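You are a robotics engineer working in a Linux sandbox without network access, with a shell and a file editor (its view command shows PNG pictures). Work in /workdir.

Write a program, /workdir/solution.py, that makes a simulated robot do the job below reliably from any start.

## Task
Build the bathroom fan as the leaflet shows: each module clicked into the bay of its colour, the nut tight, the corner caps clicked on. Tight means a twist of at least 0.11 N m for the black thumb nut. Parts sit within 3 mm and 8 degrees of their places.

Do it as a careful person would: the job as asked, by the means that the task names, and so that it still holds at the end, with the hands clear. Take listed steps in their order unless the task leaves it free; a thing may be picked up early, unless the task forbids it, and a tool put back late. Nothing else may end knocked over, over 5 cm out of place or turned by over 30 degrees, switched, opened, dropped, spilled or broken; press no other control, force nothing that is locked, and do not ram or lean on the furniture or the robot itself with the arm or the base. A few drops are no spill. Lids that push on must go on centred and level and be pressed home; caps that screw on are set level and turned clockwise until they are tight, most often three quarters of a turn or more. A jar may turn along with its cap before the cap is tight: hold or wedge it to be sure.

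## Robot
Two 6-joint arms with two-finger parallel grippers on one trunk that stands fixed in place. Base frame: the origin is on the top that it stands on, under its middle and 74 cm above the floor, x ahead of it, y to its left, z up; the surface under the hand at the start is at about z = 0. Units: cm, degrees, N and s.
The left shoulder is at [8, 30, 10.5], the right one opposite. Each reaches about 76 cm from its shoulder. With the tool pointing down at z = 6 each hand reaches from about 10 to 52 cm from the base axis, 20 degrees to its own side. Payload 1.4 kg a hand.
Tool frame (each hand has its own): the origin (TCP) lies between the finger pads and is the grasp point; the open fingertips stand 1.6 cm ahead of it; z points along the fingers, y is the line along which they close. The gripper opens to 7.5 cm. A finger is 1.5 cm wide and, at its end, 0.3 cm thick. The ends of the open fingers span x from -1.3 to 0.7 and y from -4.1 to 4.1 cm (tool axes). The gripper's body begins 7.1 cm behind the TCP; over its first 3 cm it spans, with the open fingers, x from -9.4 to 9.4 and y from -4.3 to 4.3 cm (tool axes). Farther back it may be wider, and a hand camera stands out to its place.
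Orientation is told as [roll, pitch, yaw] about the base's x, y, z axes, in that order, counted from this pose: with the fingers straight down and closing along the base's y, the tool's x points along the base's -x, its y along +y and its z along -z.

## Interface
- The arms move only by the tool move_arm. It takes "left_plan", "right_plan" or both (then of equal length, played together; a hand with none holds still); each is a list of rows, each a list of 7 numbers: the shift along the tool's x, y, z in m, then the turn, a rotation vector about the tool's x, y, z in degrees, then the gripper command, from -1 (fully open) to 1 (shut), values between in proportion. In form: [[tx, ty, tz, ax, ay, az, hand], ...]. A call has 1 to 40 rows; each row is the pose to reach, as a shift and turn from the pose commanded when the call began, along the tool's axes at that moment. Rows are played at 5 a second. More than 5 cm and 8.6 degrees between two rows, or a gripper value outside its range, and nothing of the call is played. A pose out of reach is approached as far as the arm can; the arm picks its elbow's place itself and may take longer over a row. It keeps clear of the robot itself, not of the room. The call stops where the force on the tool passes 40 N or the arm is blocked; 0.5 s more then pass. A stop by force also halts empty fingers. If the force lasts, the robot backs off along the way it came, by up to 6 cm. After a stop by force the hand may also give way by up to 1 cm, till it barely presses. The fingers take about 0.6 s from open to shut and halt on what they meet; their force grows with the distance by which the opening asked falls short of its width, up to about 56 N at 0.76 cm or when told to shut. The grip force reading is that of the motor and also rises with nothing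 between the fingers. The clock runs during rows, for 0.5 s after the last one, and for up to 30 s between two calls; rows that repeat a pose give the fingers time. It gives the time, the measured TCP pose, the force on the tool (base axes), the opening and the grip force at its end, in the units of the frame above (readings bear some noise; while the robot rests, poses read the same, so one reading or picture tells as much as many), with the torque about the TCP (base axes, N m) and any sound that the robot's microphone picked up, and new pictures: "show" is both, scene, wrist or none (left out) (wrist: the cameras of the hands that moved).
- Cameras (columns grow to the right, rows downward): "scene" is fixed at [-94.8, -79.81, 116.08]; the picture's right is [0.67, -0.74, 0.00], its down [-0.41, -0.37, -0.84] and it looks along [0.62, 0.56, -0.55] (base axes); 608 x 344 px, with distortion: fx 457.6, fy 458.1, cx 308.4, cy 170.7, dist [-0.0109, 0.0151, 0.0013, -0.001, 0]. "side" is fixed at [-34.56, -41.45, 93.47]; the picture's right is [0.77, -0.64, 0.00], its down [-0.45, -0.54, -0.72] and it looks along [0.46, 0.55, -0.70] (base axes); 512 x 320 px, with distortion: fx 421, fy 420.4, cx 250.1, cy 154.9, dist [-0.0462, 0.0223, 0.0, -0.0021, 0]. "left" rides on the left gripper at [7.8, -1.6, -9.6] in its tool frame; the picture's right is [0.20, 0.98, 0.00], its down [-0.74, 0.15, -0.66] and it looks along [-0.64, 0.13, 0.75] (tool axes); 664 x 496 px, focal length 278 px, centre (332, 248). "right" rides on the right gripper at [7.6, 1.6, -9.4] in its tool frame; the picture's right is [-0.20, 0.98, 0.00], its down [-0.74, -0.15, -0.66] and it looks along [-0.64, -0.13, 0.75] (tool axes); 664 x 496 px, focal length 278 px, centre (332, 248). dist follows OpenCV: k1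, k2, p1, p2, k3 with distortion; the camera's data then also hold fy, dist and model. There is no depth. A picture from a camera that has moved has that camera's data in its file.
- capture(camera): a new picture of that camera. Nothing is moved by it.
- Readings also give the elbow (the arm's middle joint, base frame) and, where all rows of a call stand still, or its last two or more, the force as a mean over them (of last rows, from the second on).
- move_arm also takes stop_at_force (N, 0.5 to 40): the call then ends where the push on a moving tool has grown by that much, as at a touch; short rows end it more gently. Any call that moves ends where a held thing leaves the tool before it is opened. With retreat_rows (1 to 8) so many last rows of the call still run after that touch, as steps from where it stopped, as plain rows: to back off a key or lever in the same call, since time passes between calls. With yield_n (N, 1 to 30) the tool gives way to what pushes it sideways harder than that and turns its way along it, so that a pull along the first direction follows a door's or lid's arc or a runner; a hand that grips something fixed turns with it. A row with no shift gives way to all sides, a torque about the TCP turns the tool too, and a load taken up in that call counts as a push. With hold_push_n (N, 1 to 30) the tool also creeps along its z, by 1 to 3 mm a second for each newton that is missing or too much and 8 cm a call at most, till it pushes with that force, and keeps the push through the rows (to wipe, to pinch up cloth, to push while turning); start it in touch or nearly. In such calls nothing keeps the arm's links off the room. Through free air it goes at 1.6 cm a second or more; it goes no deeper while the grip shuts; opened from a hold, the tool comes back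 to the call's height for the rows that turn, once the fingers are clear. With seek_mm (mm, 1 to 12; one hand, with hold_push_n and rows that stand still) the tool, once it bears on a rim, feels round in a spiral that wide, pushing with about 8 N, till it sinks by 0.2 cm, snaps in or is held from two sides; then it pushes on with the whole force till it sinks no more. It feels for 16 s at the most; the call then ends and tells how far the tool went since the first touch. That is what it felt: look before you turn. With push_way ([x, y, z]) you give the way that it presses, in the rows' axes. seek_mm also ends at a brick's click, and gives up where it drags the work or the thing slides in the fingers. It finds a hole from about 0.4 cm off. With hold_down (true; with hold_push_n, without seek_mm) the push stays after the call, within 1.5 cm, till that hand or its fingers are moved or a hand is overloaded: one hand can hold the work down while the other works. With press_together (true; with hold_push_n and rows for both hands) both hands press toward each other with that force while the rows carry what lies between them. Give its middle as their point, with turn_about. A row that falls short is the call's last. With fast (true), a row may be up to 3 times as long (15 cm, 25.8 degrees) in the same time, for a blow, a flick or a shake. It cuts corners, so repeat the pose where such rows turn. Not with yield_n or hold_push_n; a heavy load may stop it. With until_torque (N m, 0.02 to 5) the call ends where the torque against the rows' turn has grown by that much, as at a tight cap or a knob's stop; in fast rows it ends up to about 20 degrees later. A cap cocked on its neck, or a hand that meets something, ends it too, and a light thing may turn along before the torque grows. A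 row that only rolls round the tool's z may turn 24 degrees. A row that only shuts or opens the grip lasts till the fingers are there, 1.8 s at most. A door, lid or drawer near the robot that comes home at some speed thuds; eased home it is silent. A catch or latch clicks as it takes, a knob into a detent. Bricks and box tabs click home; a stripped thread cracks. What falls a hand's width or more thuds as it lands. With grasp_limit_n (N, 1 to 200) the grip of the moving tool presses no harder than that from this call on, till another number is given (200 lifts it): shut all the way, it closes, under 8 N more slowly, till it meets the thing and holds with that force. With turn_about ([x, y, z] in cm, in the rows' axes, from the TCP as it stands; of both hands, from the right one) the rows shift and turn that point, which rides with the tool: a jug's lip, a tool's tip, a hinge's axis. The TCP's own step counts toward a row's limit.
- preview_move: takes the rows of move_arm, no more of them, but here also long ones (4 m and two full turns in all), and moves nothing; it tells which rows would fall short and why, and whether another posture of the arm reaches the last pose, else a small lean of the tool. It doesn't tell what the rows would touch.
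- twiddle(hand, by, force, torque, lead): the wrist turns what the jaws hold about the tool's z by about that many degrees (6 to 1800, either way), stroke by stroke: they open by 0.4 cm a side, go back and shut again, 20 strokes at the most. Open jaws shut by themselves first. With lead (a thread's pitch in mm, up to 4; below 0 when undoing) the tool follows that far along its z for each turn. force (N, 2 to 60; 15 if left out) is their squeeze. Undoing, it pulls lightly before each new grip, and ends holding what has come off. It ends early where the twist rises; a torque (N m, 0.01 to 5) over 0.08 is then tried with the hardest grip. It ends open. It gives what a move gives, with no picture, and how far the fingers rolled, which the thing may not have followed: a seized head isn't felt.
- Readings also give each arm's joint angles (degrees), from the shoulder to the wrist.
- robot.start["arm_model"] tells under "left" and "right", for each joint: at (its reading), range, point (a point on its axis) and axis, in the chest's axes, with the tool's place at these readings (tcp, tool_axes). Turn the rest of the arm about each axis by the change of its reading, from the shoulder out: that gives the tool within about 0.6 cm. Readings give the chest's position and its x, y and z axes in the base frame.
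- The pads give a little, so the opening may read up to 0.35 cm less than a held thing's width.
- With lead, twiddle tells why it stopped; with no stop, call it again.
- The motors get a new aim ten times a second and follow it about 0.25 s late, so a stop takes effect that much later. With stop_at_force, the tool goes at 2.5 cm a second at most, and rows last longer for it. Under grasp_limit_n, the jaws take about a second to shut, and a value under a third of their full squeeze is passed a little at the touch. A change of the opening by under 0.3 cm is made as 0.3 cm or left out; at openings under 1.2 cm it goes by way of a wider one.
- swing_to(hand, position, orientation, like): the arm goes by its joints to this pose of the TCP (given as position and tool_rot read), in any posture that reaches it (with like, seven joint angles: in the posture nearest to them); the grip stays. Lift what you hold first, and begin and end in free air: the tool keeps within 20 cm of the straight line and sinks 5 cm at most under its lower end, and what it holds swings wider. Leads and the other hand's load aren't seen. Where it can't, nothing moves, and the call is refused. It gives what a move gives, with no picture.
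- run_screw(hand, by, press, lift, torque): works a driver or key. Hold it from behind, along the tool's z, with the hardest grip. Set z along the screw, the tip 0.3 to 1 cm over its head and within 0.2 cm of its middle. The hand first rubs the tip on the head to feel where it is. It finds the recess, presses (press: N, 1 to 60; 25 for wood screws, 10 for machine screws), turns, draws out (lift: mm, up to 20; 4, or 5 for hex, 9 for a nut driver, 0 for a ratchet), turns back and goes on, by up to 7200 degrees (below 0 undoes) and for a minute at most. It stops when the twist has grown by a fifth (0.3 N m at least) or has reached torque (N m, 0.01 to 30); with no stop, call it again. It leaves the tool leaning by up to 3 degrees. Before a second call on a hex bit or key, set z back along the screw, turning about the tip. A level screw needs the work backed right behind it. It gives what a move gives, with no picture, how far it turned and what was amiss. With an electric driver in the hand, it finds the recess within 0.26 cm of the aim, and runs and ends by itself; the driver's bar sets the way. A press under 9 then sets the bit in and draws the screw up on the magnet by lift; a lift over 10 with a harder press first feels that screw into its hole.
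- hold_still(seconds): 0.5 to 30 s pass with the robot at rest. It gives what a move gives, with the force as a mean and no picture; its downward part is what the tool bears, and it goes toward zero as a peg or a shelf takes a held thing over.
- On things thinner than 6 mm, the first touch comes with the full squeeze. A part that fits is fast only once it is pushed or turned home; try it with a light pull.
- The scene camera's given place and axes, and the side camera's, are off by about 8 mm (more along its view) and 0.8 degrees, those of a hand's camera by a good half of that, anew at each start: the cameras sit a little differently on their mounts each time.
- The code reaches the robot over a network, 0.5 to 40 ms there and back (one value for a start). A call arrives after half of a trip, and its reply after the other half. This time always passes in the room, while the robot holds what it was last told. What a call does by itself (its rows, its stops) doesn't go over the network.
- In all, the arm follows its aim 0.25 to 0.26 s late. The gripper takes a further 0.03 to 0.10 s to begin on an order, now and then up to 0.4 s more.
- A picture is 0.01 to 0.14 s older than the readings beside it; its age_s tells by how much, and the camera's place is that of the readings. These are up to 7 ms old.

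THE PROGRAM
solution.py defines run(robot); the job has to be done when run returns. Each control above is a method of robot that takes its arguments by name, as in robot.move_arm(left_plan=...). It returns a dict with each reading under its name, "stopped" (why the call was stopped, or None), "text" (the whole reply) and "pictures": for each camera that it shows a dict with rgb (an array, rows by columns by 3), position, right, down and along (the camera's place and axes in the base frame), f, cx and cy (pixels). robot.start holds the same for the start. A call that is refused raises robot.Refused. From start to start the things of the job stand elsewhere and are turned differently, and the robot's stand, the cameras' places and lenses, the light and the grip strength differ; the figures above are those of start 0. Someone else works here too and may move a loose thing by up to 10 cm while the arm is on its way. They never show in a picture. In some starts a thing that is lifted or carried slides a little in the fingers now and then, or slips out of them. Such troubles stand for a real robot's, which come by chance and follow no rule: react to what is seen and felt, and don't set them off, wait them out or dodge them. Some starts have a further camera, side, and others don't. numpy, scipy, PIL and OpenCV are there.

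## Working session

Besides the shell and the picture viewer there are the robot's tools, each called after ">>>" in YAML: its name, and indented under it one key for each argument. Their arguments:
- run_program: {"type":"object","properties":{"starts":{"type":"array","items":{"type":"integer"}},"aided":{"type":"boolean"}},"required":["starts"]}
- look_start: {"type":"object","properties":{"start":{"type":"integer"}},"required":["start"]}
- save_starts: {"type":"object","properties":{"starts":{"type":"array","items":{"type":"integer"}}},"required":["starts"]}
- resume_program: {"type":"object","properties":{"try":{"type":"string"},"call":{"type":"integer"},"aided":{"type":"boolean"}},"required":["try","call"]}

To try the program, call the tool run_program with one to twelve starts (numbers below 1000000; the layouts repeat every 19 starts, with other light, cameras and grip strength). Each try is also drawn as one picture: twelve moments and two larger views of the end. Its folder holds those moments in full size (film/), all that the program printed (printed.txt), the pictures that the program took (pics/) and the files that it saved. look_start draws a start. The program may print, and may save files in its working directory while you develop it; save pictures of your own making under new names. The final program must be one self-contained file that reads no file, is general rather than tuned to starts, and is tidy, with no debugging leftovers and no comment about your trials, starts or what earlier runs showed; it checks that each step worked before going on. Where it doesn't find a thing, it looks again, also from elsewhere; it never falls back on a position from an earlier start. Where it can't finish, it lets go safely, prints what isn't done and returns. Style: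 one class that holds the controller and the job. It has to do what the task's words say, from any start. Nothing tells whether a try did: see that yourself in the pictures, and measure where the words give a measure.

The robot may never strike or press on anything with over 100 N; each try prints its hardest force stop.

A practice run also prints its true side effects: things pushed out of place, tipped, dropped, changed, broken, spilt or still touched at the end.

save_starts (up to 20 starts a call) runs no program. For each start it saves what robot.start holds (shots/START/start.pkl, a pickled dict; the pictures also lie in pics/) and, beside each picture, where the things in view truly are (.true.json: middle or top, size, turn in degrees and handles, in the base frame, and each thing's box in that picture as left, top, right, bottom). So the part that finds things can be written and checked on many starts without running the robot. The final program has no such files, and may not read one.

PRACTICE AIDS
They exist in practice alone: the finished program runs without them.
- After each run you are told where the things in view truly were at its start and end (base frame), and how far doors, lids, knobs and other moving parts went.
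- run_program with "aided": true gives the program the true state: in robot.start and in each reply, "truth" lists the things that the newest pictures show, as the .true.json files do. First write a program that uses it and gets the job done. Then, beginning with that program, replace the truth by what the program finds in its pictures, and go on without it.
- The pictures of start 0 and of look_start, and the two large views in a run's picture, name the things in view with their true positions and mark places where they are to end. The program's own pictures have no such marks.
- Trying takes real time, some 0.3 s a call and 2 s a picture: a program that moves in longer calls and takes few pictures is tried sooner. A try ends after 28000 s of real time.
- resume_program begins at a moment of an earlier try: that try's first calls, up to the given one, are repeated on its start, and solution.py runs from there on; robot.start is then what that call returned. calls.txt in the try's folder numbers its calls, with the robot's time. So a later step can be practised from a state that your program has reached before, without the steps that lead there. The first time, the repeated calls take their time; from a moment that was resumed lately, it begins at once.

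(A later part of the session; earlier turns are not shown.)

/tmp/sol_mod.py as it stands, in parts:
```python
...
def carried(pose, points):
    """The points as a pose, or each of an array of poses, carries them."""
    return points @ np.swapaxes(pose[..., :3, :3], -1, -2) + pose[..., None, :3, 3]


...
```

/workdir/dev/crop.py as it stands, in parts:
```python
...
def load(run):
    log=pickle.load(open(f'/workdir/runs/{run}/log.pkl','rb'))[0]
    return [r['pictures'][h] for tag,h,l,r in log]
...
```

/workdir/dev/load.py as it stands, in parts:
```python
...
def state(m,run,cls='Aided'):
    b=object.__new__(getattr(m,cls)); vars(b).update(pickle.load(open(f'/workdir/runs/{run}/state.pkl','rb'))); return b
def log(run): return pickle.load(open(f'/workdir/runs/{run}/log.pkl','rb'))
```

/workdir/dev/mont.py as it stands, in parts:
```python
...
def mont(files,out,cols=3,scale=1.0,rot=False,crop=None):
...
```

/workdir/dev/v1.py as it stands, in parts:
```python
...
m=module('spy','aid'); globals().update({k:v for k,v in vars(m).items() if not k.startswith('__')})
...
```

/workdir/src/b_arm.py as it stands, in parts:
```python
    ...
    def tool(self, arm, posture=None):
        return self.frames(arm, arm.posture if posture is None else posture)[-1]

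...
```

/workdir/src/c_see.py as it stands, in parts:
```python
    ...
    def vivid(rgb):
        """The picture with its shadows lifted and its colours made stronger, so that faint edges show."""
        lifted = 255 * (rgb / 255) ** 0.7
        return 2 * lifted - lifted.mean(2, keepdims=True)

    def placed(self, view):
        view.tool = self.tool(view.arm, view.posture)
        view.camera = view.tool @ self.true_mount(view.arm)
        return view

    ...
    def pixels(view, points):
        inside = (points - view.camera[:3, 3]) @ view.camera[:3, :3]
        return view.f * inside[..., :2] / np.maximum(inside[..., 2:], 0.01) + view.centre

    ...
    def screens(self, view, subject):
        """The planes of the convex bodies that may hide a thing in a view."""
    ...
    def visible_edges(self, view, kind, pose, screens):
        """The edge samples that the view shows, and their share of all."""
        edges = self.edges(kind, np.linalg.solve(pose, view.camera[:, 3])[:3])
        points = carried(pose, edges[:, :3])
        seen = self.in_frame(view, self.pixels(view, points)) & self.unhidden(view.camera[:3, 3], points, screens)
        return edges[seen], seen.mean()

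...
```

```bash
cd /workdir; cat src/f_job.py
```

```text
    # ------------------------------------------------------------------ choosing grasps

    @staticmethod
    def grasps(kind):
        """The tool's poses in a part's own frame from which it can be gripped, their tilts and its widths."""
        shape = KINDS[kind]
        yaw, tilt = grid(np.arange(0, 360, 15 if shape.radius else 90), np.arange(-10, 36, 5))
        height = shape.nip + 0.55 * np.cos(np.radians(tilt)) + 0.65 * np.abs(np.sin(np.radians(tilt)))
        poses = shift(z=height) @ turn("z", yaw) @ turn("y", -tilt) @ FINGERS_DOWN @ shift(z=-1.0)
        return poses, tilt, 2 * shape.radius + 2 * np.abs(poses[:, :2, 1]) @ shape.half

    def awkwardness(self, arm, poses, width, heights, part):
        """What it costs to work at these poses and so far above them; infinite where it can't be done."""
        postures = self.posture_for(arm, poses)
        leeway = np.min([self.leeway(arm, self.posture_for(arm, shift(z=z) @ poses)) for z in (0, *heights)], 0)
        cost = np.full(len(poses), np.inf)
        for opening in np.unique(width):
            ok = (leeway > 2.5) & (width == opening)
            if ok.any():
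                room = self.clearance(arm, postures[ok], opening, [part])
                cost[ok] = (np.maximum(9 - leeway[ok], 0) * 0.6 + np.abs(postures[ok, 5]) / 90
                            + np.maximum(0.5 - room.fingers, 0) * 12 + np.maximum(1.5 - room.body, 0) * 5
                            + np.clip(2 - room.wary, 0, 12) * 0.7
                            + np.where((room.fingers < -0.05) | (room.body < 0.2), np.inf, 0))
        return cost

    def carries(self, arm, part, goal, folds):
        """The ways in which an arm can take a part from where it is to a goal, the best first."""
        shape = KINDS[part.kind]
        poses, tilts, widths = self.grasps(part.kind)
        picking = self.awkwardness(arm, part.pose @ poses, widths + 1.4, [1.5], part) + np.abs(tilts) / 6
        picking += 0.5 * (widths - widths.min())
        usable = np.flatnonzero(np.isfinite(picking))
        ways = []
        for seat in goal @ turn("z", np.arange(folds) * 360 / folds) if len(usable) else []:
            rise = (shape.entry - shape.seat) * (goal[2, 3] > 0.5) + 0.6
            costs = picking[usable] + self.awkwardness(arm, seat @ poses[usable], widths[usable] + 0.8, [rise], part)
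            ways += [Record(arm=arm, grasp=poses[k], width=widths[k], goal=seat, cost=cost)
                     for k, cost in zip(usable, costs) if np.isfinite(cost)]
        return sorted(ways, key=lambda way: way.cost)

    def above(self, arm, pose, height):
        """The pose raised by so much, and tilted forward if the arm can't get there otherwise."""
        raised = shift(z=height) @ pose
        sideways = turn("z", self.bearing(arm, pose[:3, 3]))[:3, 1]
        for tilt in range(0, 60, 2):
            result = twisted(raised, np.r_[0, 0, 0, -tilt * sideways])
            if self.leeway(arm, self.posture_for(arm, result)) > 2.5:
                return result
        raise self.Setback("a pose is out of reach")

    # ------------------------------------------------------------------ picking up

    def sight_load(self, view, slack):
        """Finds how the held part sits in the fingers; gives the fit, or None if it isn't seen there."""
        load = view.arm.load
        axes = np.kron(np.eye(2), view.tool[:3, :3])
        play = np.diag([slack, 0.3 * slack, slack, 3 * slack, 15 * slack, 3 * slack]) ** 2
        doubt = axes @ (load.spread + play) @ axes.T
        fit = self.match(view, load.part, view.tool @ load.pose, doubt)
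        if fit is None or fit.quality < 0.55:
            return None
        load.pose, load.spread = np.linalg.solve(view.tool, fit.pose), axes.T @ fit.spread @ axes
        return fit

    def follow_part(self, arm, reply, part, slack):
        """Measures the part anew in a reply's picture, and gives the fit."""
        fit = self.sight_part(self.view_of(arm, reply), part, slack)
        if fit is None:
            self.lose(part, part.pose)
            raise self.Setback(f"the {part.kind} part isn't where it was")
        self.place_part(part, fit)
        return fit

    def pick(self, part, way):
        """Picks a part up in that way; gives False if the arm can't get there."""
        arm = way.arm
        hover = self.above(arm, part.pose @ way.grasp, self.headroom(part))
        reply = self.travel(arm, self.posture_for(arm, hover), then=[self.posture_for(arm, part.pose @ way.grasp)], look=True)
        if reply is None:
            return False
        self.follow_part(arm, reply, part, 0.4 + self.vagueness(arm))
        self.set_opening(arm, way.width + 1.6)
        self.glide(arm, shift(z=1.2) @ part.pose @ way.grasp)
        for _ in range(3):
            fit = self.follow_part(arm, self.glide(arm, part.pose @ way.grasp, rocks=8, look=True), part, 0.3)
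            miss = np.linalg.solve(part.pose @ way.grasp, self.tool(arm))[:3, 3]
            if (np.abs(miss) < [0.15, 0.25, 0.15]).all():
                break
        held = np.linalg.solve(self.tool(arm), part.pose)
        held[:3, 3] -= [0, (held @ [0, 0, KINDS[part.kind].nip + 0.5, 1])[1], 0]
        axes = np.kron(np.eye(2), self.tool(arm)[:3, :3])
        self.set_opening(arm, 0)
        arm.load = Record(part=part, pose=held, width=way.width - 0.1,
                          spread=axes.T @ fit.spread @ axes + np.diag([0.03, 0.08, 0.03, 0.5, 0.5, 2.0]) ** 2)
        part.pose = None
        self.watch_load(arm, self.glide(arm, self.above(arm, self.tool(arm), 3.0), look=True))
        return True

    def watch_load(self, arm, reply):
        """Makes sure that the part is in the fingers, measures it there, and gives the view."""
        view = self.view_of(arm, reply)
        if abs(arm.width - arm.load.width) > 0.35 or not (self.sight_load(view, 0.03) or self.sight_load(view, 0.3)):
            raise self.Setback(f"the {arm.load.part.kind} part isn't held as it should be")
        return view

    def carry(self, arm, goal, height):
        """Brings the held part to so far above a pose."""
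        hover = self.above(arm, goal @ np.linalg.inv(arm.load.pose), height)
        reply = self.travel(arm, self.posture_for(arm, hover), look=True)
        if reply is None:
            raise self.Setback("no clear way leads on")
        self.watch_load(arm, reply)

    def release(self, arm):
        """Lets go of the held part where it is, and lifts the hand off it."""
        load = arm.load
        self.push(arm, self.tool(arm), 0, rocks=0)
        load.part.pose, arm.load = self.tool(arm) @ load.pose, None
        self.set_opening(arm, load.width + 1.0)
        self.glide(arm, self.above(arm, self.tool(arm), self.headroom(load.part)))

    def set_down(self, arm, spot):
        self.carry(arm, spot, 2.5)
        self.glide(arm, shift(z=0.4) @ spot @ np.linalg.inv(arm.load.pose))
        self.bear(arm, spot, -0.1, 4)
        self.release(arm)

    def free_spots(self, part, arms):
        """Places on the table with room for a part, those that these arms reach best first."""
        points = np.dstack([CHART, 0 * self.table])[::3, ::3].reshape(-1, 3)
        size = np.hypot(*np.vstack([block_corners(block) for block in BLOCKS[part.kind]])[:, :2].T).max()
        room = np.minimum(self.on_chart(self.margins[0], points), self.block_distance(self.obstacles([part]), points)) - size
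        cost = np.maximum(6 - room, 0) * 2 + sum(np.abs(np.linalg.norm(points - arm.base[:3, 3], axis=1) - 29) ** 2 / 20 for arm in arms)
        return [shift(*points[k]) for k in np.argsort(cost) if room[k] > 1.5]

    def fetch(self, part):
        """Picks a part up so that it can be put in, and gives the way; None if it was first moved to a better place."""
        seat = self.housing.pose @ part.seat
        fitters = [arm for arm in self.arms_near(seat[:3, 3]) if np.linalg.norm((seat - arm.base)[:2, 3]) < 54]
        self.engage(fitters[0])
        ways = sorted((way for arm in fitters for way in self.carries(arm, part, seat, KINDS[part.kind].folds)[:6]),
                      key=lambda way: way.cost + 3 * (way.arm is not self.worker))
        if not ways or ways[0].cost > 9 and not part.moved:
            if self.relay(part, fitters, ways[0].cost - 3 if ways else np.inf):
                return None
        for way in ways:
            self.learn_arm(way.arm)
            self.engage(way.arm)
            if self.pick(part, way):
                return way
        if not self.relay(part, fitters, np.inf):
            raise self.Stuck(f"no arm can get the {part.kind} part to its place")
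        return None

    def relay(self, part, fitters, dearest):
        """Moves a part to a spot from which it can be put in at less than that cost; tells whether it did."""
        for arm in self.arms_near(part.pose[:3, 3]):
            self.engage(arm)
            for spot in self.free_spots(part, [arm, fitters[0]])[:24:4]:
                for way in self.carries(arm, part, spot, 8)[:3]:
                    if way.cost < dearest + 3 and self.pick(part, way):
                        self.set_down(arm, way.goal)
                        part.moved = True
                        return True
        return False

    @staticmethod
    def headroom(part):
        """How far the fingers have to rise from a part to be clear of it."""
        return max(4.0, max(block[-1] for block in BLOCKS[part.kind]) - KINDS[part.kind].nip + 0.6)

    # ------------------------------------------------------------------ putting in

    def push(self, arm, pose, force, rocks=6, circle=0.0, swivel=0.0, stride=0.35, look=False):
        """Bears straight down with about that force on what stops the tool at that pose.

        Meanwhile the tool rocks for so many rows, goes round in widening circles and swivels.
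        """
        posture = self.posture_for(arm, pose)
        if self.leeway(arm, posture) < -3:
            raise self.Setback("a pose is out of reach")
        point = (pose @ arm.load.pose)[:3, 3] if arm.load else pose[:3, 3] + 1.5 * pose[:3, 2]
        jacobian = self.jacobian(arm, posture, point)
        goal = posture + arm.trim - np.degrees(np.degrees(jacobian[2]) / 100 * force / STIFFNESS)
        quiver, inverse = 0.6 * self.quiver(arm, posture, point), np.linalg.pinv(jacobian, rcond=1e-4)
        rows = [row + quiver * (-1) ** k * bool(rocks) for k, row in enumerate(self.in_rows(arm, [arm.command, goal], stride))]
        for k in range(rocks):
            radius, angle = circle * min(1, 0.3 + 1.2 * k / rocks), 2 * np.pi * k / 11
            twist = [radius * np.cos(angle), radius * np.sin(angle), 0, 0, 0, swivel * np.sin(k)]
            rows.append(goal + (quiver * (-1) ** k + inverse @ twist) * min(1, (rocks - k) / 6))
        return self.play(arm, self.within_limits(arm, np.array(rows + [goal])), look)

    def bear(self, arm, goal, height, force, **motion):
        """Pushes the held part down on what stops it so high over its goal, and tells how high it is then."""
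        if self.push(arm, goal @ shift(z=height) @ np.linalg.inv(arm.load.pose), force, **motion)["halted"]:
            raise self.Setback("the hand was stopped")
        return np.linalg.solve(goal, self.tool(arm) @ arm.load.pose)[2, 3]

    def aim(self, view, seat):
        """A seat's pose as this view shows it, judged by the housing or by the grille on it."""
        mark = next((part for part in self.parts if part.kind == "grille" and part.fitted), self.housing)
        doubt = self.doubt_about(view, self.housing, mark.pose) + np.diag([0.1, 0.1, 0.03, 0.2, 0.2, 0.6]) ** 2
        fit = self.match(view, mark, mark.pose, doubt)
        return (fit.pose if fit and fit.quality > 0.5 else mark.pose) @ np.linalg.solve(mark.seat, seat)

    def line_up(self, arm, seat, height):
        """Holds the part so high over its seat, and gives the seat's pose as it is seen from there."""
        target = self.housing.pose @ seat
        for attempt in range(5):
            lift = height + (1.0 if attempt == 0 else 0)
            reply = self.glide(arm, target @ shift(z=lift) @ np.linalg.inv(arm.load.pose), rocks=10, look=True)
            target = self.aim(self.watch_load(arm, reply), seat)
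            miss = np.linalg.solve(target, self.tool(arm) @ arm.load.pose)
            if attempt and np.hypot(*miss[:2, 3]) < 0.09:
                break
        return target

    def work_in(self, arm, target):
        """Lowers the held part on its opening and stirs it till it sinks in; tells how high it is left."""
        shape = KINDS[arm.load.part.kind]
        rim = shape.entry - shape.seat
        height = self.bear(arm, target, rim - 0.15, 4)
        for circle, enough in ((0.3, 0.55), (0.5, min(0.45, 0.6 * rim))):
            if height > rim - enough:
                height = self.bear(arm, target, rim - 0.2, 5, rocks=34, circle=circle, swivel=shape.swivel)
        last = rim - 0.3
        while last > height > 0.1:
            last, height = height - 0.1, self.bear(arm, target, max(height - 0.7, 0), 5, rocks=8, swivel=shape.swivel / 3)
        return height

    def press_home(self, arm, target, clicks):
        """Presses ever harder on the held part till it clicks; tells whether it did."""
        for force in (10, 15, 20, 26):
            if self.clicks == clicks:
                self.bear(arm, target, 0, force, rocks=8)
        return self.clicks > clicks

    def press_top(self, arm, target, clicks):
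        """Lets go of a part that is in its place and presses on it with the shut fingers; takes it again if it doesn't click."""
        load, grasp = arm.load, self.tool(arm)
        self.release(arm)
        self.set_opening(arm, 0)
        on_top = grasp.copy()
        on_top[:3, 3] = (target @ [0, 0, KINDS[load.part.kind].top + 0.1, 1])[:3] - 1.55 * grasp[:3, 2]
        self.glide(arm, shift(z=0.5) @ on_top, rocks=8)
        for force in (12, 20, 28, 35):
            if self.clicks == clicks:
                self.push(arm, on_top, force)
        self.glide(arm, self.above(arm, on_top, 3.0))
        if self.clicks == clicks:
            self.set_opening(arm, load.width + 1.2)
            self.glide(arm, target @ np.linalg.inv(load.pose), rocks=8)
            self.set_opening(arm, 0)
            arm.load, load.part.pose = load, None
        return self.clicks > clicks

    def put_in(self, arm, part):
        shape = KINDS[part.kind]
        rim, clicks = shape.entry - shape.seat, self.clicks
        self.carry(arm, self.housing.pose @ part.seat, rim + 3)
        for attempt in range(5):
            target = self.line_up(arm, part.seat, rim + 0.35)
            height = self.work_in(arm, target)
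            if shape.clicks:
                done = height < 0.5 and (self.press_home(arm, target, clicks)
                                         or height < 0.2 and attempt > 0 and self.press_top(arm, target, clicks))
            else:
                done = height < 0.25 + 0.2 * (rim > 1) and self.bear(arm, target, 0, 9) < 0.2
            if done:
                if arm.load:
                    self.release(arm)
                part.fitted, part.pose = True, self.housing.pose @ part.seat
                return
        raise self.Setback(f"the {part.kind} part doesn't go in")

    # ------------------------------------------------------------------ the nut

    def stroke(self, arm, nut):
        """The longest run of the tool's poses, clockwise, in which the arm can grip the nut and turn it."""
        poses, tilts, widths = self.grasps("nut")
        costs = self.awkwardness(arm, nut.pose @ shift(z=-0.3) @ poses, widths + 1.0, [0.6], nut)
        runs = []
        for tilt in np.unique(tilts):
            ring, fine = np.tile(poses[tilts == tilt], (2, 1, 1))[::-1], np.tile(costs[tilts == tilt] < 5, 2)[::-1]
            for first in range(len(ring) // 2):
                count = int(np.cumprod(fine[first:first + 14]).sum())
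                runs.append((count - abs(tilt) / 4, ring[first:first + count]))
        return max(runs, key=lambda run: run[0] * (len(run[1]) > 2))[1]

    def tighten(self, arm, nut):
        """Turns the nut down stroke by stroke, till the twist has grown by enough."""
        stroke, twists, turned = self.stroke(arm, nut), [], 0
        if len(stroke) < 3:
            raise self.Stuck("the hand has no room to turn the nut")
        width, needed = 2 * KINDS["nut"].radius, (KINDS["nut"].seat - NUT_HOME) / NUT_PITCH * 360
        if not self.travel(arm, self.posture_for(arm, self.above(arm, nut.pose @ stroke[0], 2.5))):
            raise self.Setback("no clear way leads to the nut")
        while turned < 1.6 * needed:
            reply = self.glide(arm, nut.pose @ stroke[0], rocks=8, look=True)
            place = self.aim(self.view_of(arm, reply), nut.seat)
            self.glide(arm, place @ stroke[0], rocks=6)
            self.set_opening(arm, 0)
            if abs(arm.width - width + 0.1) > 0.35:
                raise self.Stuck("the nut is no longer on the shaft")
            for angle in np.arange(10, 15 * len(stroke) - 14, 10):
                turned += 10
                nut.seat[2, 3] = max(nut.seat[2, 3] - NUT_PITCH / 36, NUT_HOME)
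                reply = self.push(arm, place @ turn("z", -angle) @ stroke[0], 3, rocks=0, stride=2.0)
                twists.append(reply[arm.name + "_ft_torque"][2])
                self.note("twist", turned, twists[-1])
                tight = len(twists) > 10 and np.mean(twists[-2:]) > np.median(twists) + NUT_TORQUE
                if tight:
                    break
            self.push(arm, self.tool(arm), 0, rocks=0)
            self.set_opening(arm, width + 1.0)
            nut.pose = self.housing.pose @ nut.seat
            if tight:
                self.glide(arm, self.above(arm, self.tool(arm), 4.0))
                return
            back = [place @ turn("z", -step) @ stroke[0] for step in np.arange(angle, 0, -10)]
            self.play(arm, self.in_rows(arm, [arm.command, *self.posture_for(arm, np.array(back))]))
        raise self.Stuck("the nut doesn't get tight")

    # ------------------------------------------------------------------ the job

    def recover(self):
        """Brings the working hand, empty and open, up into free air."""
        arm = self.worker
        load = arm.load
        if load and abs(arm.width - load.width) > 0.6 and arm.width < load.width:
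            self.lose(load.part, self.tool(arm))
            arm.load = load = None
        self.glide(arm, self.above(arm, self.tool(arm), 4.0))
        if load:
            for spot in self.free_spots(load.part, [arm])[:40:2]:
                spots = spot @ turn("z", np.arange(0, 360, 30))
                costs = self.awkwardness(arm, spots @ np.linalg.inv(load.pose), np.full(len(spots), load.width + 1), [2.0], load.part)
                if np.isfinite(costs.min()):
                    self.set_down(arm, spots[np.argmin(costs)])
                    break

    def fit(self, part):
        """Finds a part, fetches it and puts it in, beginning anew after a setback."""
        for _ in range(8):
            try:
                if self.worker.load:
                    self.recover()
                if not self.locate([part], 40):
                    raise self.Stuck(f"the {part.kind} part wasn't found")
                way = self.fetch(part)
                if way:
                    part.seat = upright(np.linalg.solve(self.housing.pose, way.goal))
                    self.put_in(way.arm, part)
                    if part.kind == "nut":
                        self.tighten(way.arm, part)
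                    return
            except self.Setback as setback:
                print("Setback:", setback)
                if not self.worker.load:
                    self.recover()
        raise self.Stuck(f"the {part.kind} part couldn't be put in")

    def get_bearings(self):
        """Charts the table, finds the housing and the parts, and learns the arms' errors."""
        pictures = self.robot.start["pictures"]
        views = [self.fixed_view(pictures[name]) for name in ("scene", "side") if name in pictures]
        for view in views + [self.view_of(arm, self.robot.start) for arm in self.arms]:
            self.chart(view)
        for arm in self.arms:
            self.realign(arm, self.robot.start)
            self.tuck(arm)
        for name in ("scene", "side"):
            if name in pictures:
                views.append(self.fixed_view(self.robot.capture(camera=name)["pictures"][name]))
                self.chart(views[-1])
        self.find_housing(views)
        self.learn_arm(self.worker)
        self.locate(self.parts, 40)

    def build(self):
        self.get_bearings()
        for part in self.parts:
            self.fit(part)
        self.tuck(self.worker)
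```

```bash
cd /workdir; cat dev/aid.py dev/spy.py dev/main.py dev/job.py dev/build.py dev/resume.py dev/load.py dev/v1.py dev/mont.py; cat layouts.txt | head -30 | cut -c1-250
```

```text
class Aided(FanBuilder):
    cheat = True

    def spot_parts(self, view):
        if not self.cheat:
            return super().spot_parts(view)
        leads = []
        for t in view.truth or []:
            kind = NAMES.get(t['name'])
            if kind in KINDS and t['foot_top_z'][0] < 0.5:
                h = self.robot.housing0
                pose = self.housing.pose @ np.linalg.inv(shift(*h['centre'][:2]) @ turn('z', h['yaw'])) @ shift(*t['centre'][:2])
                pose = shift(*pose[:2, 3])
                px = self.pixels(view, pose[None, :3, 3])
                if self.in_frame(view, px, 10).all() and self.sample(np.float32(view.clear), px)[0] > 0.9 and np.linalg.norm(pose[:3, 3] - view.camera[:3, 3]) < 48:
                    leads.append(Record(kind=kind, pose=pose, score=1.0, fitted=False))
        return [l for l in leads if self.block_distance(self.obstacles(), l.pose[None, :3, 3])[0] > 0.3]

    def view_of(self, arm, reply):
        view = super().view_of(arm, reply)
        view.n = self.robot.n
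        view.truth = reply.get('truth')
        jpg = cv2.imencode('.png', view.rgb.astype(np.uint8))[1]
        self.kept = getattr(self, 'kept', []) + [Record(**{**vars(view), 'image': None, 'rgb': None, 'png': jpg, 'load': view.load and Record(**vars(view.load)), 'survey': False})]
        return view

    def take_in(self, view):
        self.kept[-1].survey = True
        print('#%d survey %s' % (view.n, view.arm.name), view.posture.round(), 'cam', view.camera[:3, 3].round(), 'miss', [p.kind for p in self.parts if p.pose is None])
        super().take_in(view)

    def measure_fingers(self, view):
        fit = super().measure_fingers(view)
        if fit:
            print('#%d fingers q %.2f' % (view.n, fit.quality), view.arm.fingers[-1][0] if view.arm.fingers else None)
        return fit

    def match(self, view, thing, expected, doubt):
        fit = super().match(view, thing, expected, doubt)
        if fit:
            tw = twist_between(expected, fit.pose)
            print('#%d %s q%.2f n%d off %s %s' % (view.n, thing.kind, fit.quality, fit.count, ' '.join('%.2f' % x for x in tw[:3]), ' '.join('%.1f' % x for x in tw[3:])))
        else:
            print('#%d %s q0.00 not in view' % (view.n, thing.kind))
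        return fit

    def place_part(self, part, fit):
        new = part.pose is None
        super().place_part(part, fit)
        t = self.robot.true(part.kind)
        if new and t and self.robot.housing0:
            h = self.robot.housing0
            p = shift(*h['centre'][:2]) @ turn('z', h['yaw']) @ np.linalg.inv(self.housing.pose) @ part.pose
            t = min(t, key=lambda t: np.linalg.norm(p[:2, 3] - t['centre'][:2]))
            fold = 360 / KINDS[part.kind].folds
            print('   FOUND %s q%.2f err' % (part.kind, fit.quality), p[:2, 3] - t['centre'][:2], 'z %.2f' % p[2, 3], 'yaw err %.1f' % ((heading(p) - t['yaw'] + fold / 2) % fold - fold / 2) if fold > 40 else '')

    def push(self, arm, pose, force, rocks=6, **kw):
        kw['look'] = rocks > 0 and self.watch
        self.last_push = super().push(arm, pose, force, rocks, **kw)
        return self.last_push
    watch = True

    def bear(self, arm, goal, height, force, **motion):
        h = super().bear(arm, goal, height, force, **motion)
        t = self.robot.true(arm.load.part.kind)
        t = min(t, key=lambda t: np.linalg.norm(goal[:3, 3] - t['centre'])) if t else None
        here = twist_between(np.eye(4), np.linalg.solve(goal, self.tool(arm) @ arm.load.pose))
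        print('#%d   bear %s h%.2f F%d c%.1f -> Fz %.0f at' % (self.robot.n, arm.load.part.kind, height, force, motion.get('circle', 0), self.last_push[arm.name + '_force'][2]), here[:3], t and ('true h %.1f' % (t['foot_top_z'][0] - KINDS[arm.load.part.kind].seat), t['yaw'], t['tilt']))
        return h

    def pick(self, part, way):
        print('#%d ===== pick %s %s cost %.1f tilt %.0f w %.1f t=%.0f' % (self.robot.n, part.kind, way.arm.name, way.cost, 180 - slant(way.grasp), way.width, self.robot.clock), part.pose[:2, 3], '->', way.goal[:3, 3])
        return super().pick(part, way)

    def dump(self, name='state.pkl'):
        d = {k: v for k, v in vars(self).items() if k != 'robot'}
        d['surveys'] = [Record(**{**vars(s), 'table': np.uint8(s.table), 'clear': None}) for s in self.surveys]
        pickle.dump(d, open(name, 'wb'))

    def note(self, *a):
        print('#%d' % self.robot.n, *a)
import pickle, time, traceback
np.set_printoptions(precision=2, suppress=True, linewidth=220)
NAMES = {'fan motor': 'motor', 'grey impeller': 'impeller', 'fan grille': 'grille', 'green timer module': 'green',
         'orange terminal block': 'orange', 'black capacitor': 'black', 'blue damp sensor': 'blue',
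         'black thumb nut': 'nut', 'grey corner cap': 'cap', 'fan housing': 'housing'}


class Spy:
    def __init__(self, robot):
        self.robot, self.start, self.Refused, self.n = robot, robot.start, robot.Refused, 0
        self.log = [('start', {}, self.strip(robot.start))]
        self.truth, self.clock = robot.start.get('truth'), 0
        self.housing0 = (self.true('housing') or [None])[0]

    @staticmethod
    def strip(reply):
        out = dict(reply)
        out['pictures'] = {k: {a: b for a, b in p.items() if a != 'rgb'} for k, p in (reply.get('pictures') or {}).items()}
        return out

    def __getattr__(self, name):
        def call(**kw):
            self.n += 1
            try:
                reply = getattr(self.robot, name)(**kw)
            except self.Refused as e:
                self.log.append((name, kw, str(e)))
                print('  #%d REFUSED %s %s' % (self.n, name, str(e)[:200]))
                raise
            self.log.append((name, kw, self.strip(reply)))
            self.clock = reply.get('clock', self.clock)
            if reply.get('truth'):
                self.truth = reply['truth']
                self.housing0 = self.housing0 or (self.true('housing') or [None])[0]
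            extra = [l for l in reply['text'].splitlines() if not l.startswith(('clock', 'left_', 'right_', 'chest', 'picture', 'head pan', 'left joints allow', 'right joints allow'))]
            if name not in ('capture', 'preview_move') and any(l.strip() for l in extra) and self.chatty(extra):
                print('  #%d %s: %s' % (self.n, name, ' | '.join(extra)[:400]))
            return reply
        return call

    def chatty(self, extra):
        return True

    def save(self):
        pickle.dump(self.log, open('log.pkl', 'wb'))

    def true(self, kind):
        return [t for t in self.truth or [] if NAMES.get(t['name']) == kind]
def run(robot):
    import contextlib, sys
    spy = Spy(robot)
    with open('dev.txt', 'w') as f, contextlib.redirect_stdout(f):
        try:
            b = Aided(spy)
            main(b, spy)
        except Exception:
            traceback.print_exc(file=sys.stdout)
    spy.save()
    b.dump()
    print(''.join(open('dev.txt').readlines()[-1:])[-200:])
def main(b, spy):
    try:
        b.build()
        print('DONE t=%.0f' % spy.clock)
    except b.Stuck as e:
        print('STUCK', e)
#!/usr/bin/env python3
"""build.py [dev file ...]: joins src/*.py (and the dev files) into solution.py"""
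import sys,glob
parts=[open(f).read().rstrip('\n')+'\n' for f in sorted(glob.glob('/workdir/src/*.py'))]
text='\n'.join(parts)
for f in sys.argv[1:]: text+='\n\n'+open(f'/workdir/dev/{f}.py').read()
open('/workdir/solution.py','w').write(text)
compile(text,'solution.py','exec')
print(len(text.splitlines()),'lines')
def run(robot):
    import contextlib, sys
    spy = Spy(robot)
    with open('dev.txt', 'w') as f, contextlib.redirect_stdout(f):
        try:
            b = object.__new__(Aided)
            vars(b).update(pickle.load(open(STATE, 'rb')))
            b.robot, b.kept = spy, []
            main(b, spy)
        except Exception:
            traceback.print_exc(file=sys.stdout)
    spy.save()
    print(''.join(open('dev.txt').readlines()[-1:])[-200:])
import sys,pickle,glob,numpy as np,importlib.util,types
sys.path.insert(0,'/workdir/dev')
def module(*dev):
    text='\n'.join(open(f).read() for f in sorted(glob.glob('/workdir/src/*.py')))
    for f in dev: text+='\n\n'+open(f'/workdir/dev/{f}.py').read()
    open('/tmp/sol_mod.py','w').write(text)
    spec=importlib.util.spec_from_file_location('sol_mod','/tmp/sol_mod.py'); m=importlib.util.module_from_spec(spec); sys.modules['sol_mod']=m; spec.loader.exec_module(m); return m
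def state(m,run,cls='Aided'):
    b=object.__new__(getattr(m,cls)); vars(b).update(pickle.load(open(f'/workdir/runs/{run}/state.pkl','rb'))); return b
def log(run): return pickle.load(open(f'/workdir/runs/{run}/log.pkl','rb'))
from load import *
m=module('spy','aid'); globals().update({k:v for k,v in vars(m).items() if not k.startswith('__')})
from mont import mont
def crop(b,v,pose,kind,size=300,gamma=0.7,pts=None,pad=6):
    c=np.vstack([block_corners(k) for k in BLOCKS[kind]])
    px=b.pixels(v,carried(pose,c)); mid=(px.min(0)+px.max(0))/2; h=(px.max(0)-px.min(0)).max()/2+pad; k=size/2/h
    M=np.array([[-k,0,size/2+k*mid[0]],[0,-k,size/2+k*mid[1]]])
    im=cv2.warpAffine((255*(v.rgb[...,::-1]/255.)**gamma).astype(np.uint8),M,(size,size),flags=cv2.INTER_CUBIC)
    if pts is not None:
        for p in b.pixels(v,carried(pose,pts))@M[:,:2].T+M[:,2]: cv2.circle(im,tuple(np.round(p*8).astype(int)),6,(0,0,255),-1,cv2.LINE_AA,3)
    return im
def ready(b,v):
    v.rgb=(v.rgb if hasattr(v,'rgb') else v.image).astype(np.float32); v.image=b.vivid(v.rgb); return b.placed(v)
def views(run,kinds):
    b=state(m,run)
    for v in b.kept:
        if v.tag is not None and v.tag.kind in kinds:
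            yield b,ready(b,v)
if __name__=='__main__':
    ims=[]
    for run in ('013_start0','013_start2'):
        ims+=[crop(b,v,v.tag.pose,v.tag.kind) for b,v in views(run,sys.argv[2:])][::int(sys.argv[1])]
    mont(ims,'/workdir/viz/m.png',4)
import sys,cv2,numpy as np
def mont(files,out,cols=3,scale=1.0,rot=False,crop=None):
    ims=[]
    for f in files:
        im=cv2.imread(f) if isinstance(f,str) else f
        if crop: im=im[crop[1]:crop[3],crop[0]:crop[2]]
        if rot: im=im[::-1,::-1]
        im=cv2.resize(im,None,fx=scale,fy=scale,interpolation=cv2.INTER_CUBIC if scale>1 else cv2.INTER_AREA).copy()
        if isinstance(f,str): cv2.putText(im,f.split('/')[-1][:-4],(3,14),0,0.5,(0,0,255),1)
        ims.append(im)
    H=max(i.shape[0] for i in ims);W=max(i.shape[1] for i in ims)
    ims=[cv2.copyMakeBorder(i,0,H-i.shape[0],0,W-i.shape[1],0) for i in ims]
    while len(ims)%cols: ims.append(ims[0]*0)
    cv2.imwrite(out,np.vstack([np.hstack(ims[i:i+cols]) for i in range(0,len(ims),cols)]))
if __name__=='__main__':
    import argparse
    a=argparse.ArgumentParser(); a.add_argument('f',nargs='+'); a.add_argument('-o',default='/workdir/viz/m.png'); a.add_argument('-c',type=int,default=3); a.add_argument('-s',type=float,default=1); a.add_argument('-r',action='store_true'); a.add_argument('--crop',type=int,nargs=4)
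    a=a.parse_args(); mont(a.f,a.o,a.c,a.s,a.r,a.crop)
== start 0 L [39.82, 29.51, 10.92] [-0.6, 0.7, 0.1] R [38.9, -22.14, 12.74] [-0.3, 0.1, 0.1] chest [-0.0, -0.01, 10.52] sh [6.0, 30.0, -4.09] [6.0, -30.0, -4.09]
   scene [-94.8  -79.81 116.08] (344, 608, 3) L 278.4 (496, 664, 3) R 278.4 [-34.56 -41.45  93.47]
     fan motor [15.5, 42.9, 3.6] [4.9, 4.2, 7.2] 175.0 0 
     grey impeller [20.5, 63.3, 1.2] [8.3, 8.6, 2.4] 104.0 0 
     fan grille [32.7, 47.2, 1.9] [16.0, 16.0, 3.8] -83.0 0 
     green timer module [18.1, -9.2, 0.9] [4.2, 1.8, 1.7] -92.0 0 
     orange terminal block [30.6, 6.7, 0.9] [3.2, 1.8, 1.7] 16.0 0 
     black capacitor [11.6, 6.5, 0.9] [1.8, 2.9, 1.7] -110.0 0 
     blue damp sensor [29.2, -12.7, 0.9] [1.8, 2.4, 1.7] -71.0 0 
     black thumb nut [7.8, 16.1, 0.7] [2.2, 2.2, 1.4] 176.0 0 
     grey corner cap [18.1, 6.4, 0.7] [1.6, 1.6, 1.4] -106.0 0 
     grey corner cap [26.0, 1.7, 0.7] [1.6, 1.6, 1.4] 71.0 0 
     grey corner cap [30.5, 2.7, 0.7] [1.6, 1.6, 1.4] -82.0 0 
     grey corner cap [28.5, 11.9, 0.7] [1.6, 1.6, 1.4] 161.0 0 
     fan carton [52.0, -27.0, 8.5] [17.0, 11.0, 17.0] -99.0 0 
     fan housing [26.5, 25.0, 5.9] [16.0, 16.0, 9.8] -90.0 0 
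     leaflet [57.6, 18.7, 13.3] [42.0, 19.3, 26.5] -103.0 0 
== start 1 L [39.44, 29.51, 12.05] [-0.5, 1.5, 0.2] R [38.81, -22.11, 12.61] [-0.3, 0.6, 0.2] chest [-0.01, -0.02, 10.51] sh [6.0, 30.0, -4.09] [6.0, -30.0, -4.09]
   scene [-10.3    4.6   62.07] (344, 608, 3) L 278.4 (496, 664, 3) R 278.4 False
     fan motor [12.3, 14.4, 3.6] [4.9, 4.2, 7.2] 134.0 0 
     grey impeller [22.3, 70.7, 1.2] [8.3, 8.6, 2.4] -177.0 0 
     fan grille [26.6, 51.1, 1.9] [16.0, 16.0, 3.8] -76.0 0 
     green timer module [42.0, 33.9, 0.9] [4.2, 1.8, 1.7] -145.0 0 
     orange terminal block [32.8, 5.2, 0.9] [3.2, 1.8, 1.7] -164.0 0 
     black capacitor [39.6, 5.2, 0.9] [1.8, 2.9, 1.7] 2.0 0 
     blue damp sensor [0.5, 19.5, 0.9] [1.8, 2.4, 1.7] -130.0 0 
     black thumb nut [37.7, 12.1, 0.7] [2.2, 2.2, 1.4] 112.0 0 
     grey corner cap [39.8, 0.0, 0.7] [1.6, 1.6, 1.4] 98.0 0 
     grey corner cap [14.3, -1.0, 0.7] [1.6, 1.6, 1.4] 162.0 0 
     grey corner cap [25.8, 3.0, 0.7] [1.6, 1.6, 1.4] 105.0 0 
```

```bash
cd /workdir; ls runs/020_start0 | head; grep -n "pick black" runs/020_start0/dev.txt; awk '/pick black/{f=1} f' runs/020_start0/dev.txt | head -70 | cut -c1-200
```

```text
calls.txt
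dev.txt
film
film.png
log.pkl
pics
printed.txt
solution.py
state.pkl
429:#474 ===== pick black left cost 2.7 tilt 10 w 1.8 t=912 [10.46  6.07] -> [25.05 31.19  7.4 ]
#474 ===== pick black left cost 2.7 tilt 10 w 1.8 t=912 [10.46  6.07] -> [25.05 31.19  7.4 ]
#476 black q1.00 n51 off -0.31 0.06 -0.04 -0.1 0.0 0.1
#479 black q0.82 n42 off 0.18 0.02 -0.16 0.2 -0.1 0.1
#480 black q0.84 n43 off -0.02 -0.01 -0.13 0.2 -0.0 -0.1
#482 black q0.92 n24 off -0.00 0.00 -0.03 0.2 -0.0 0.8
#484 black q0.65 n17 off -0.00 -0.01 0.00 -0.2 0.1 -0.2
#485 black q0.54 n14 off 0.00 0.01 -0.01 0.1 0.2 0.1
#485 black q0.78 n29 off -0.93 -0.08 0.11 -1.1 -0.5 -0.7
#485 housing q0.90 n148 off -0.18 0.03 -0.10 0.2 0.2 -0.6
#486 black q0.35 n13 off 0.00 0.00 0.02 -0.1 -0.8 0.2
#486 black q0.69 n31 off -0.11 -0.03 -0.72 0.4 -7.4 -1.1
#486 housing q0.98 n132 off -0.16 0.06 -0.09 0.1 0.2 -0.5
#487   bear black h0.35 F4 c0.0 -> Fz 0 at [-0.1  -0.67 -0.22] ('true h 0.3', -89.0, 6)
#488   bear black h0.00 F10 c0.0 -> Fz 10 at [-0.08 -0.88 -0.39] ('true h 0.3', -89.0, 6)
#489   bear black h0.00 F15 c0.0 -> Fz 12 at [-0.14 -0.94 -0.45] ('true h 0.4', -89.0, 6)
#490   bear black h0.00 F20 c0.0 -> Fz 18 at [-0.13 -1.02 -0.51] ('true h 0.3', -89.0, 6)
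#491   bear black h0.00 F26 c0.0 -> Fz 22 at [-0.13 -1.09 -0.61] ('true h 0.3', -89.0, 6)
#492 black q0.29 n13 off 0.00 -0.00 -0.00 0.3 -0.2 0.1
#492 black q0.54 n27 off -0.74 -0.19 0.49 -0.7 -4.2 -0.6
Setback: the black part isn't held as it should be
#495 black q0.13 n6 off 0.00 -0.00 -0.01 0.1 0.1 0.1
#495 black q0.30 n13 off -0.11 -0.04 0.14 0.6 -0.3 0.0
Setback: the black part isn't held as it should be
#498 black q0.11 n5 off 0.00 -0.00 -0.01 0.1 0.1 0.1
#498 black q0.44 n16 off -0.08 0.38 0.47 -2.1 -0.7 0.2
Setback: the black part isn't held as it should be
#501 black q0.13 n6 off 0.00 -0.00 -0.01 0.1 0.1 0.1
#501 black q0.28 n12 off -0.11 -0.07 0.16 -0.0 -0.2 0.0
Setback: the black part isn't held as it should be
#504 black q0.13 n6 off 0.00 -0.00 -0.01 0.1 0.2 0.1
#504 black q0.26 n11 off -0.11 -0.07 0.17 0.4 -0.3 0.1
Setback: the black part isn't held as it should be
#507 black q0.11 n5 off 0.00 -0.00 -0.01 0.1 0.1 0.1
#507 black q0.44 n16 off -0.08 0.37 0.49 -2.2 -0.8 0.2
Setback: the black part isn't held as it should be
#510 black q0.11 n5 off 0.00 -0.00 -0.01 0.1 0.1 0.1
#510 black q0.26 n11 off -0.12 -0.06 0.15 0.3 -0.2 0.0
Setback: the black part isn't held as it should be
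#513 black q0.20 n9 off 0.00 -0.00 -0.00 0.1 0.1 0.1
#513 black q0.30 n13 off -0.09 -0.16 0.43 0.9 -1.0 -0.0
Setback: the black part isn't held as it should be
STUCK the black part couldn't be put in
```

View /workdir/start0/pics/000_side.png

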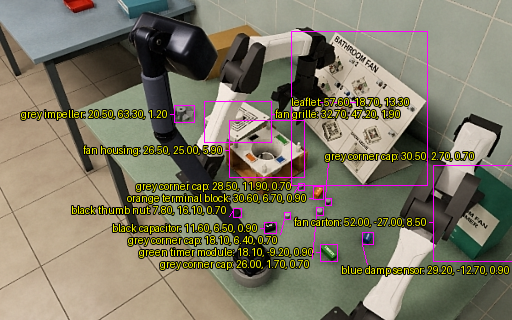

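```bash
cd /workdir; cat > dev/v4.py <<'EOF'
from v1 import *
def ready(b,v):
    v.rgb=cv2.imdecode(v.png,1).astype(np.float32); v.image=b.vivid(v.rgb); return b.placed(v)
def around(b,v,size=330,gamma=0.6,pts=None,half=3.0):
    px=b.pixels(v,carried(v.tool,np.array([[0,0,1.5]])))[0]; h=half*v.f/14; k=size/2/h
    M=np.array([[-k,0,size/2+k*px[0]],[0,-k,size/2+k*px[1]]])
    im=cv2.warpAffine((255*(v.rgb[...,::-1]/255.)**gamma).astype(np.uint8),M,(size,size),flags=cv2.INTER_CUBIC)
    if pts is not None:
        for p in b.pixels(v,pts)@M[:,:2].T+M[:,2]: cv2.circle(im,tuple(np.round(p*8).astype(int)),6,(0,0,255),-1,cv2.LINE_AA,3)
    cv2.putText(im,str(v.n),(3,14),0,0.5,(0,0,255),1)
    return im
if __name__=='__main__':
    b=state(m,sys.argv[1]); lo,hi=map(int,sys.argv[2:4]); ims=[]
    for v in b.kept:
        if lo<=v.n<=hi:
            ready(b,v); pts=None
            if v.load:
                pose=v.tool@v.load.pose
                e,_=b.visible_edges(v,v.load.part.kind,pose,b.screens(v,v.load.part)); pts=carried(pose,e[:,:3])
            ims.append(around(b,v,pts=pts))
    mont(ims[:12],'/workdir/viz/m.png',4)
EOF
cd dev; python3 v4.py 020_start0 476 498
```

```text
(no output)
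```

View /workdir/viz/m.png

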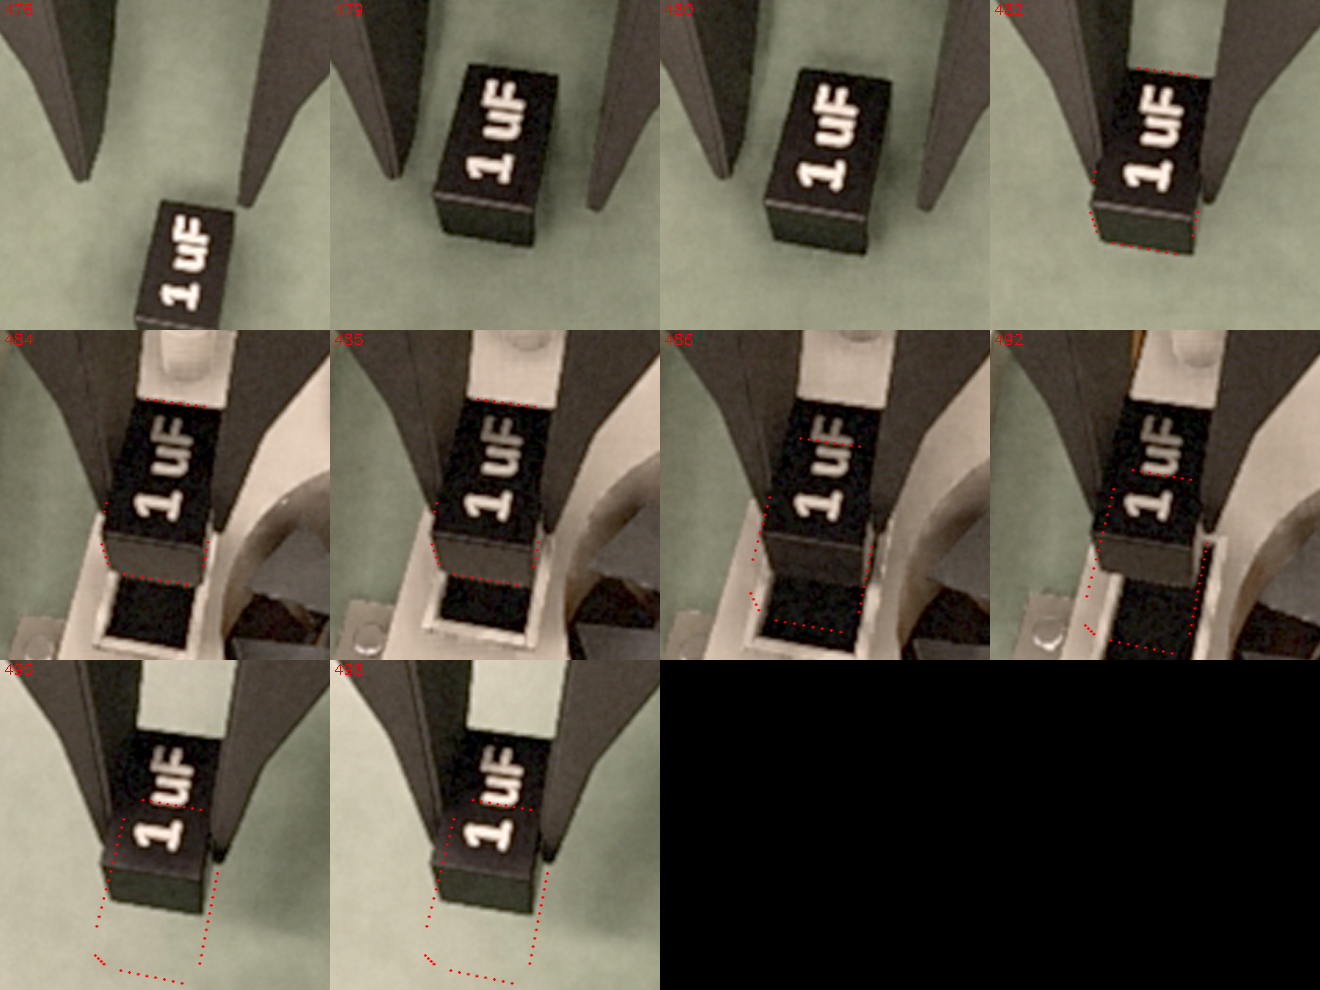

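```bash
cd /workdir; grep -n "FOUND motor" runs/020_start0/dev.txt; awk '/pick motor/{f=1} /pick nut/{f=0} f' runs/020_start0/dev.txt | grep -v "housing q" | cut -c1-150 | awk 'NR<=22 || NR>62'; grep -n "bear nut\|bear blue" runs/020_start0/dev.txt | cut -c1-150
```

```text
50:   FOUND motor q0.79 err [-0.16  0.38] z 0.11 yaw err -0.6
#41 ===== pick motor left cost 0.7 tilt 0 w 4.1 t=73 [13.81 43.26] -> [25.1  25.06  1.8 ]
#43 motor q0.80 n96 off 0.08 -0.03 -0.03 0.1 -0.1 1.9
#46 motor q0.82 n99 off 0.10 -0.02 -0.05 -0.1 -0.3 0.4
#48 motor q0.82 n85 off 0.05 0.01 -0.03 -0.2 -0.2 0.2
#50 motor q0.30 n32 off -0.04 -0.01 -0.03 0.0 0.1 0.0
#50 motor q0.81 n88 off -0.03 0.00 -0.18 -0.1 -2.9 -0.1
#51 motor q0.74 n81 off 0.00 0.00 -0.01 -0.0 0.1 0.0
#52 motor q0.78 n85 off 0.00 0.00 0.00 -0.0 -0.0 0.2
#53 motor q0.81 n88 off -0.00 -0.00 -0.00 -0.0 0.0 0.1
#54   bear motor h1.55 F4 c0.0 -> Fz 2 at [0.02 0.39 1.67] ('true h 1.7', 80.0, 2)
#55   bear motor h1.50 F5 c0.3 -> Fz 4 at [0.01 0.21 1.55] ('true h 1.5', 80.0, 2)
#56   bear motor h1.50 F5 c0.5 -> Fz 4 at [0.03 0.21 1.55] ('true h 1.5', 80.0, 2)
#57 motor q0.74 n81 off 0.01 0.00 -0.00 0.0 -0.1 0.1
#58 motor q0.77 n84 off -0.01 -0.00 0.01 -0.0 0.0 0.1
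#59 motor q0.78 n85 off -0.00 0.00 0.00 0.0 0.0 0.1
#60   bear motor h1.55 F4 c0.0 -> Fz 3 at [0.07 0.36 1.68] ('true h 1.6', 80.0, 2)
#61   bear motor h1.50 F5 c0.3 -> Fz 3 at [0.06 0.08 1.52] ('true h 1.5', 80.0, 3)
#62   bear motor h1.50 F5 c0.5 -> Fz 0 at [0.06 0.02 1.56] ('true h 1.5', 80.0, 2)
#63 motor q0.78 n84 off 0.05 -0.00 -0.01 0.0 -0.9 0.0
#64 motor q0.79 n85 off 0.01 -0.00 0.00 -0.0 -0.2 0.1
#65 motor q0.80 n86 off 0.00 0.00 0.00 -0.0 -0.1 0.0
#66   bear motor h1.55 F4 c0.0 -> Fz 5 at [0.03 0.48 1.68] ('true h 1.7', 80.0, 2)
#121   bear impeller h1.95 F5 c0.0 -> Fz 0 at [0.08 0.06 1.58] ('true h 1.6', 13.0, 0)
#122   bear impeller h0.88 F5 c0.0 -> Fz 1 at [0.11 0.09 0.47] ('true h 0.5', 13.0, 0)
#123   bear impeller h0.00 F5 c0.0 -> Fz 5 at [ 0.1   0.12 -0.07] ('true h 0.0', 13.0, 0)
#124   bear impeller h0.00 F9 c0.0 -> Fz 6 at [ 0.09  0.13 -0.11] ('true h 0.0', 13.0, 0)
173:#139   bear nut h0.35 F4 c0.0 -> Fz 0 at [ 0.  -0.1  0. ] ('true h 0.1', -154.0, 2)
174:#140   bear nut h0.30 F5 c0.3 -> Fz -1 at [ 0.01 -0.03 -0.17] ('true h 0.0', -154.0, 1)
175:#141   bear nut h0.00 F9 c0.0 -> Fz 8 at [ 0.01 -0.07 -0.22] ('true h 0.0', -153.0, 1)
423:#467   bear blue h0.35 F4 c0.0 -> Fz 1 at [ 0.02 -0.09  0.11] ('true h 0.4', -91.0, 0)
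424:#468   bear blue h0.30 F5 c0.3 -> Fz 2 at [ 0.05 -0.11 -0.12] ('true h 0.1', -91.0, 0)
425:#469   bear blue h0.00 F10 c0.0 -> Fz 6 at [ 0.01 -0.09 -0.2 ] ('true h 0.1', -91.0, 1)
426:#470   bear blue h0.00 F15 c0.0 -> Fz 11 at [ 0.01 -0.06 -0.24] ('true h 0.1', -91.0, 0)
428:#471   bear blue h0.00 F20 c0.0 -> Fz 15 at [ 0.12 -0.1  -0.38] ('true h 0.0', -91.0, 0)
```

```bash
cd /workdir/dev; sed -i 's/ims.append(around(b,v,pts=pts))/ims.append(around(b,v,pts=pts,half=float(sys.argv[4]) if len(sys.argv)>4 else 3.0))/' v4.py; python3 v4.py 020_start0 43 53 4.2; python3 - <<'EOF'
from load import *
L=log('020_start0')
for n in range(41,56):
    r=L[n][2]
    t=[t for t in (r.get('truth') or []) if t['name']=='fan motor']
    print(n,L[n][0],r.get('left_tool_rot'),r.get('left_width'),t and (t[0]['centre'],t[0]['yaw'],t[0]['tilt']))
EOF
```

```text
41 move_arm [-6.1, 18.3, 27.7] 7.5 ([15.5, 42.9, 3.6], 175.0, 0)
42 preview_move None None ([15.5, 42.9, 3.6], 175.0, 0)
43 move_arm [-1.1, -3.8, 85.5] 7.5 ([15.5, 42.9, 3.6], 175.0, 0)
44 move_arm [-0.9, -3.8, 85.4] 5.71 ([15.5, 42.9, 3.6], 175.0, 0)
45 move_arm [-1.1, -4.0, 87.2] 5.71 ([15.5, 42.9, 3.6], 175.0, 0)
46 move_arm [-0.8, -3.6, 87.3] 5.71 ([15.5, 42.9, 3.6], 175.0, 0)
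47 move_arm [-0.8, -3.6, 87.5] 4.09 ([15.5, 42.9, 3.6], 175.0, 0)
48 move_arm [-0.5, -3.0, 87.5] 4.09 ([15.5, 43.0, 6.0], 175.0, 1)
49 preview_move None None ([15.5, 43.0, 6.1], 175.0, 1)
50 move_arm [-1.1, -2.6, 0.8] 4.06 ([26.4, 25.1, 9.7], 81.0, 3)
51 move_arm [-0.9, -0.4, 0.5] 4.06 ([26.6, 25.1, 8.3], 81.0, 1)
52 move_arm [-0.8, -0.4, 0.5] 4.06 ([26.6, 25.0, 7.3], 81.0, 1)
53 move_arm [-0.9, -0.3, -0.1] 4.06 ([26.5, 25.0, 7.4], 80.0, 1)
54 move_arm [-1.0, -1.0, -0.2] 4.06 ([26.7, 25.0, 7.1], 80.0, 2)
55 move_arm [-0.8, -0.9, -0.3] 4.06 ([26.5, 25.0, 7.0], 80.0, 2)
```

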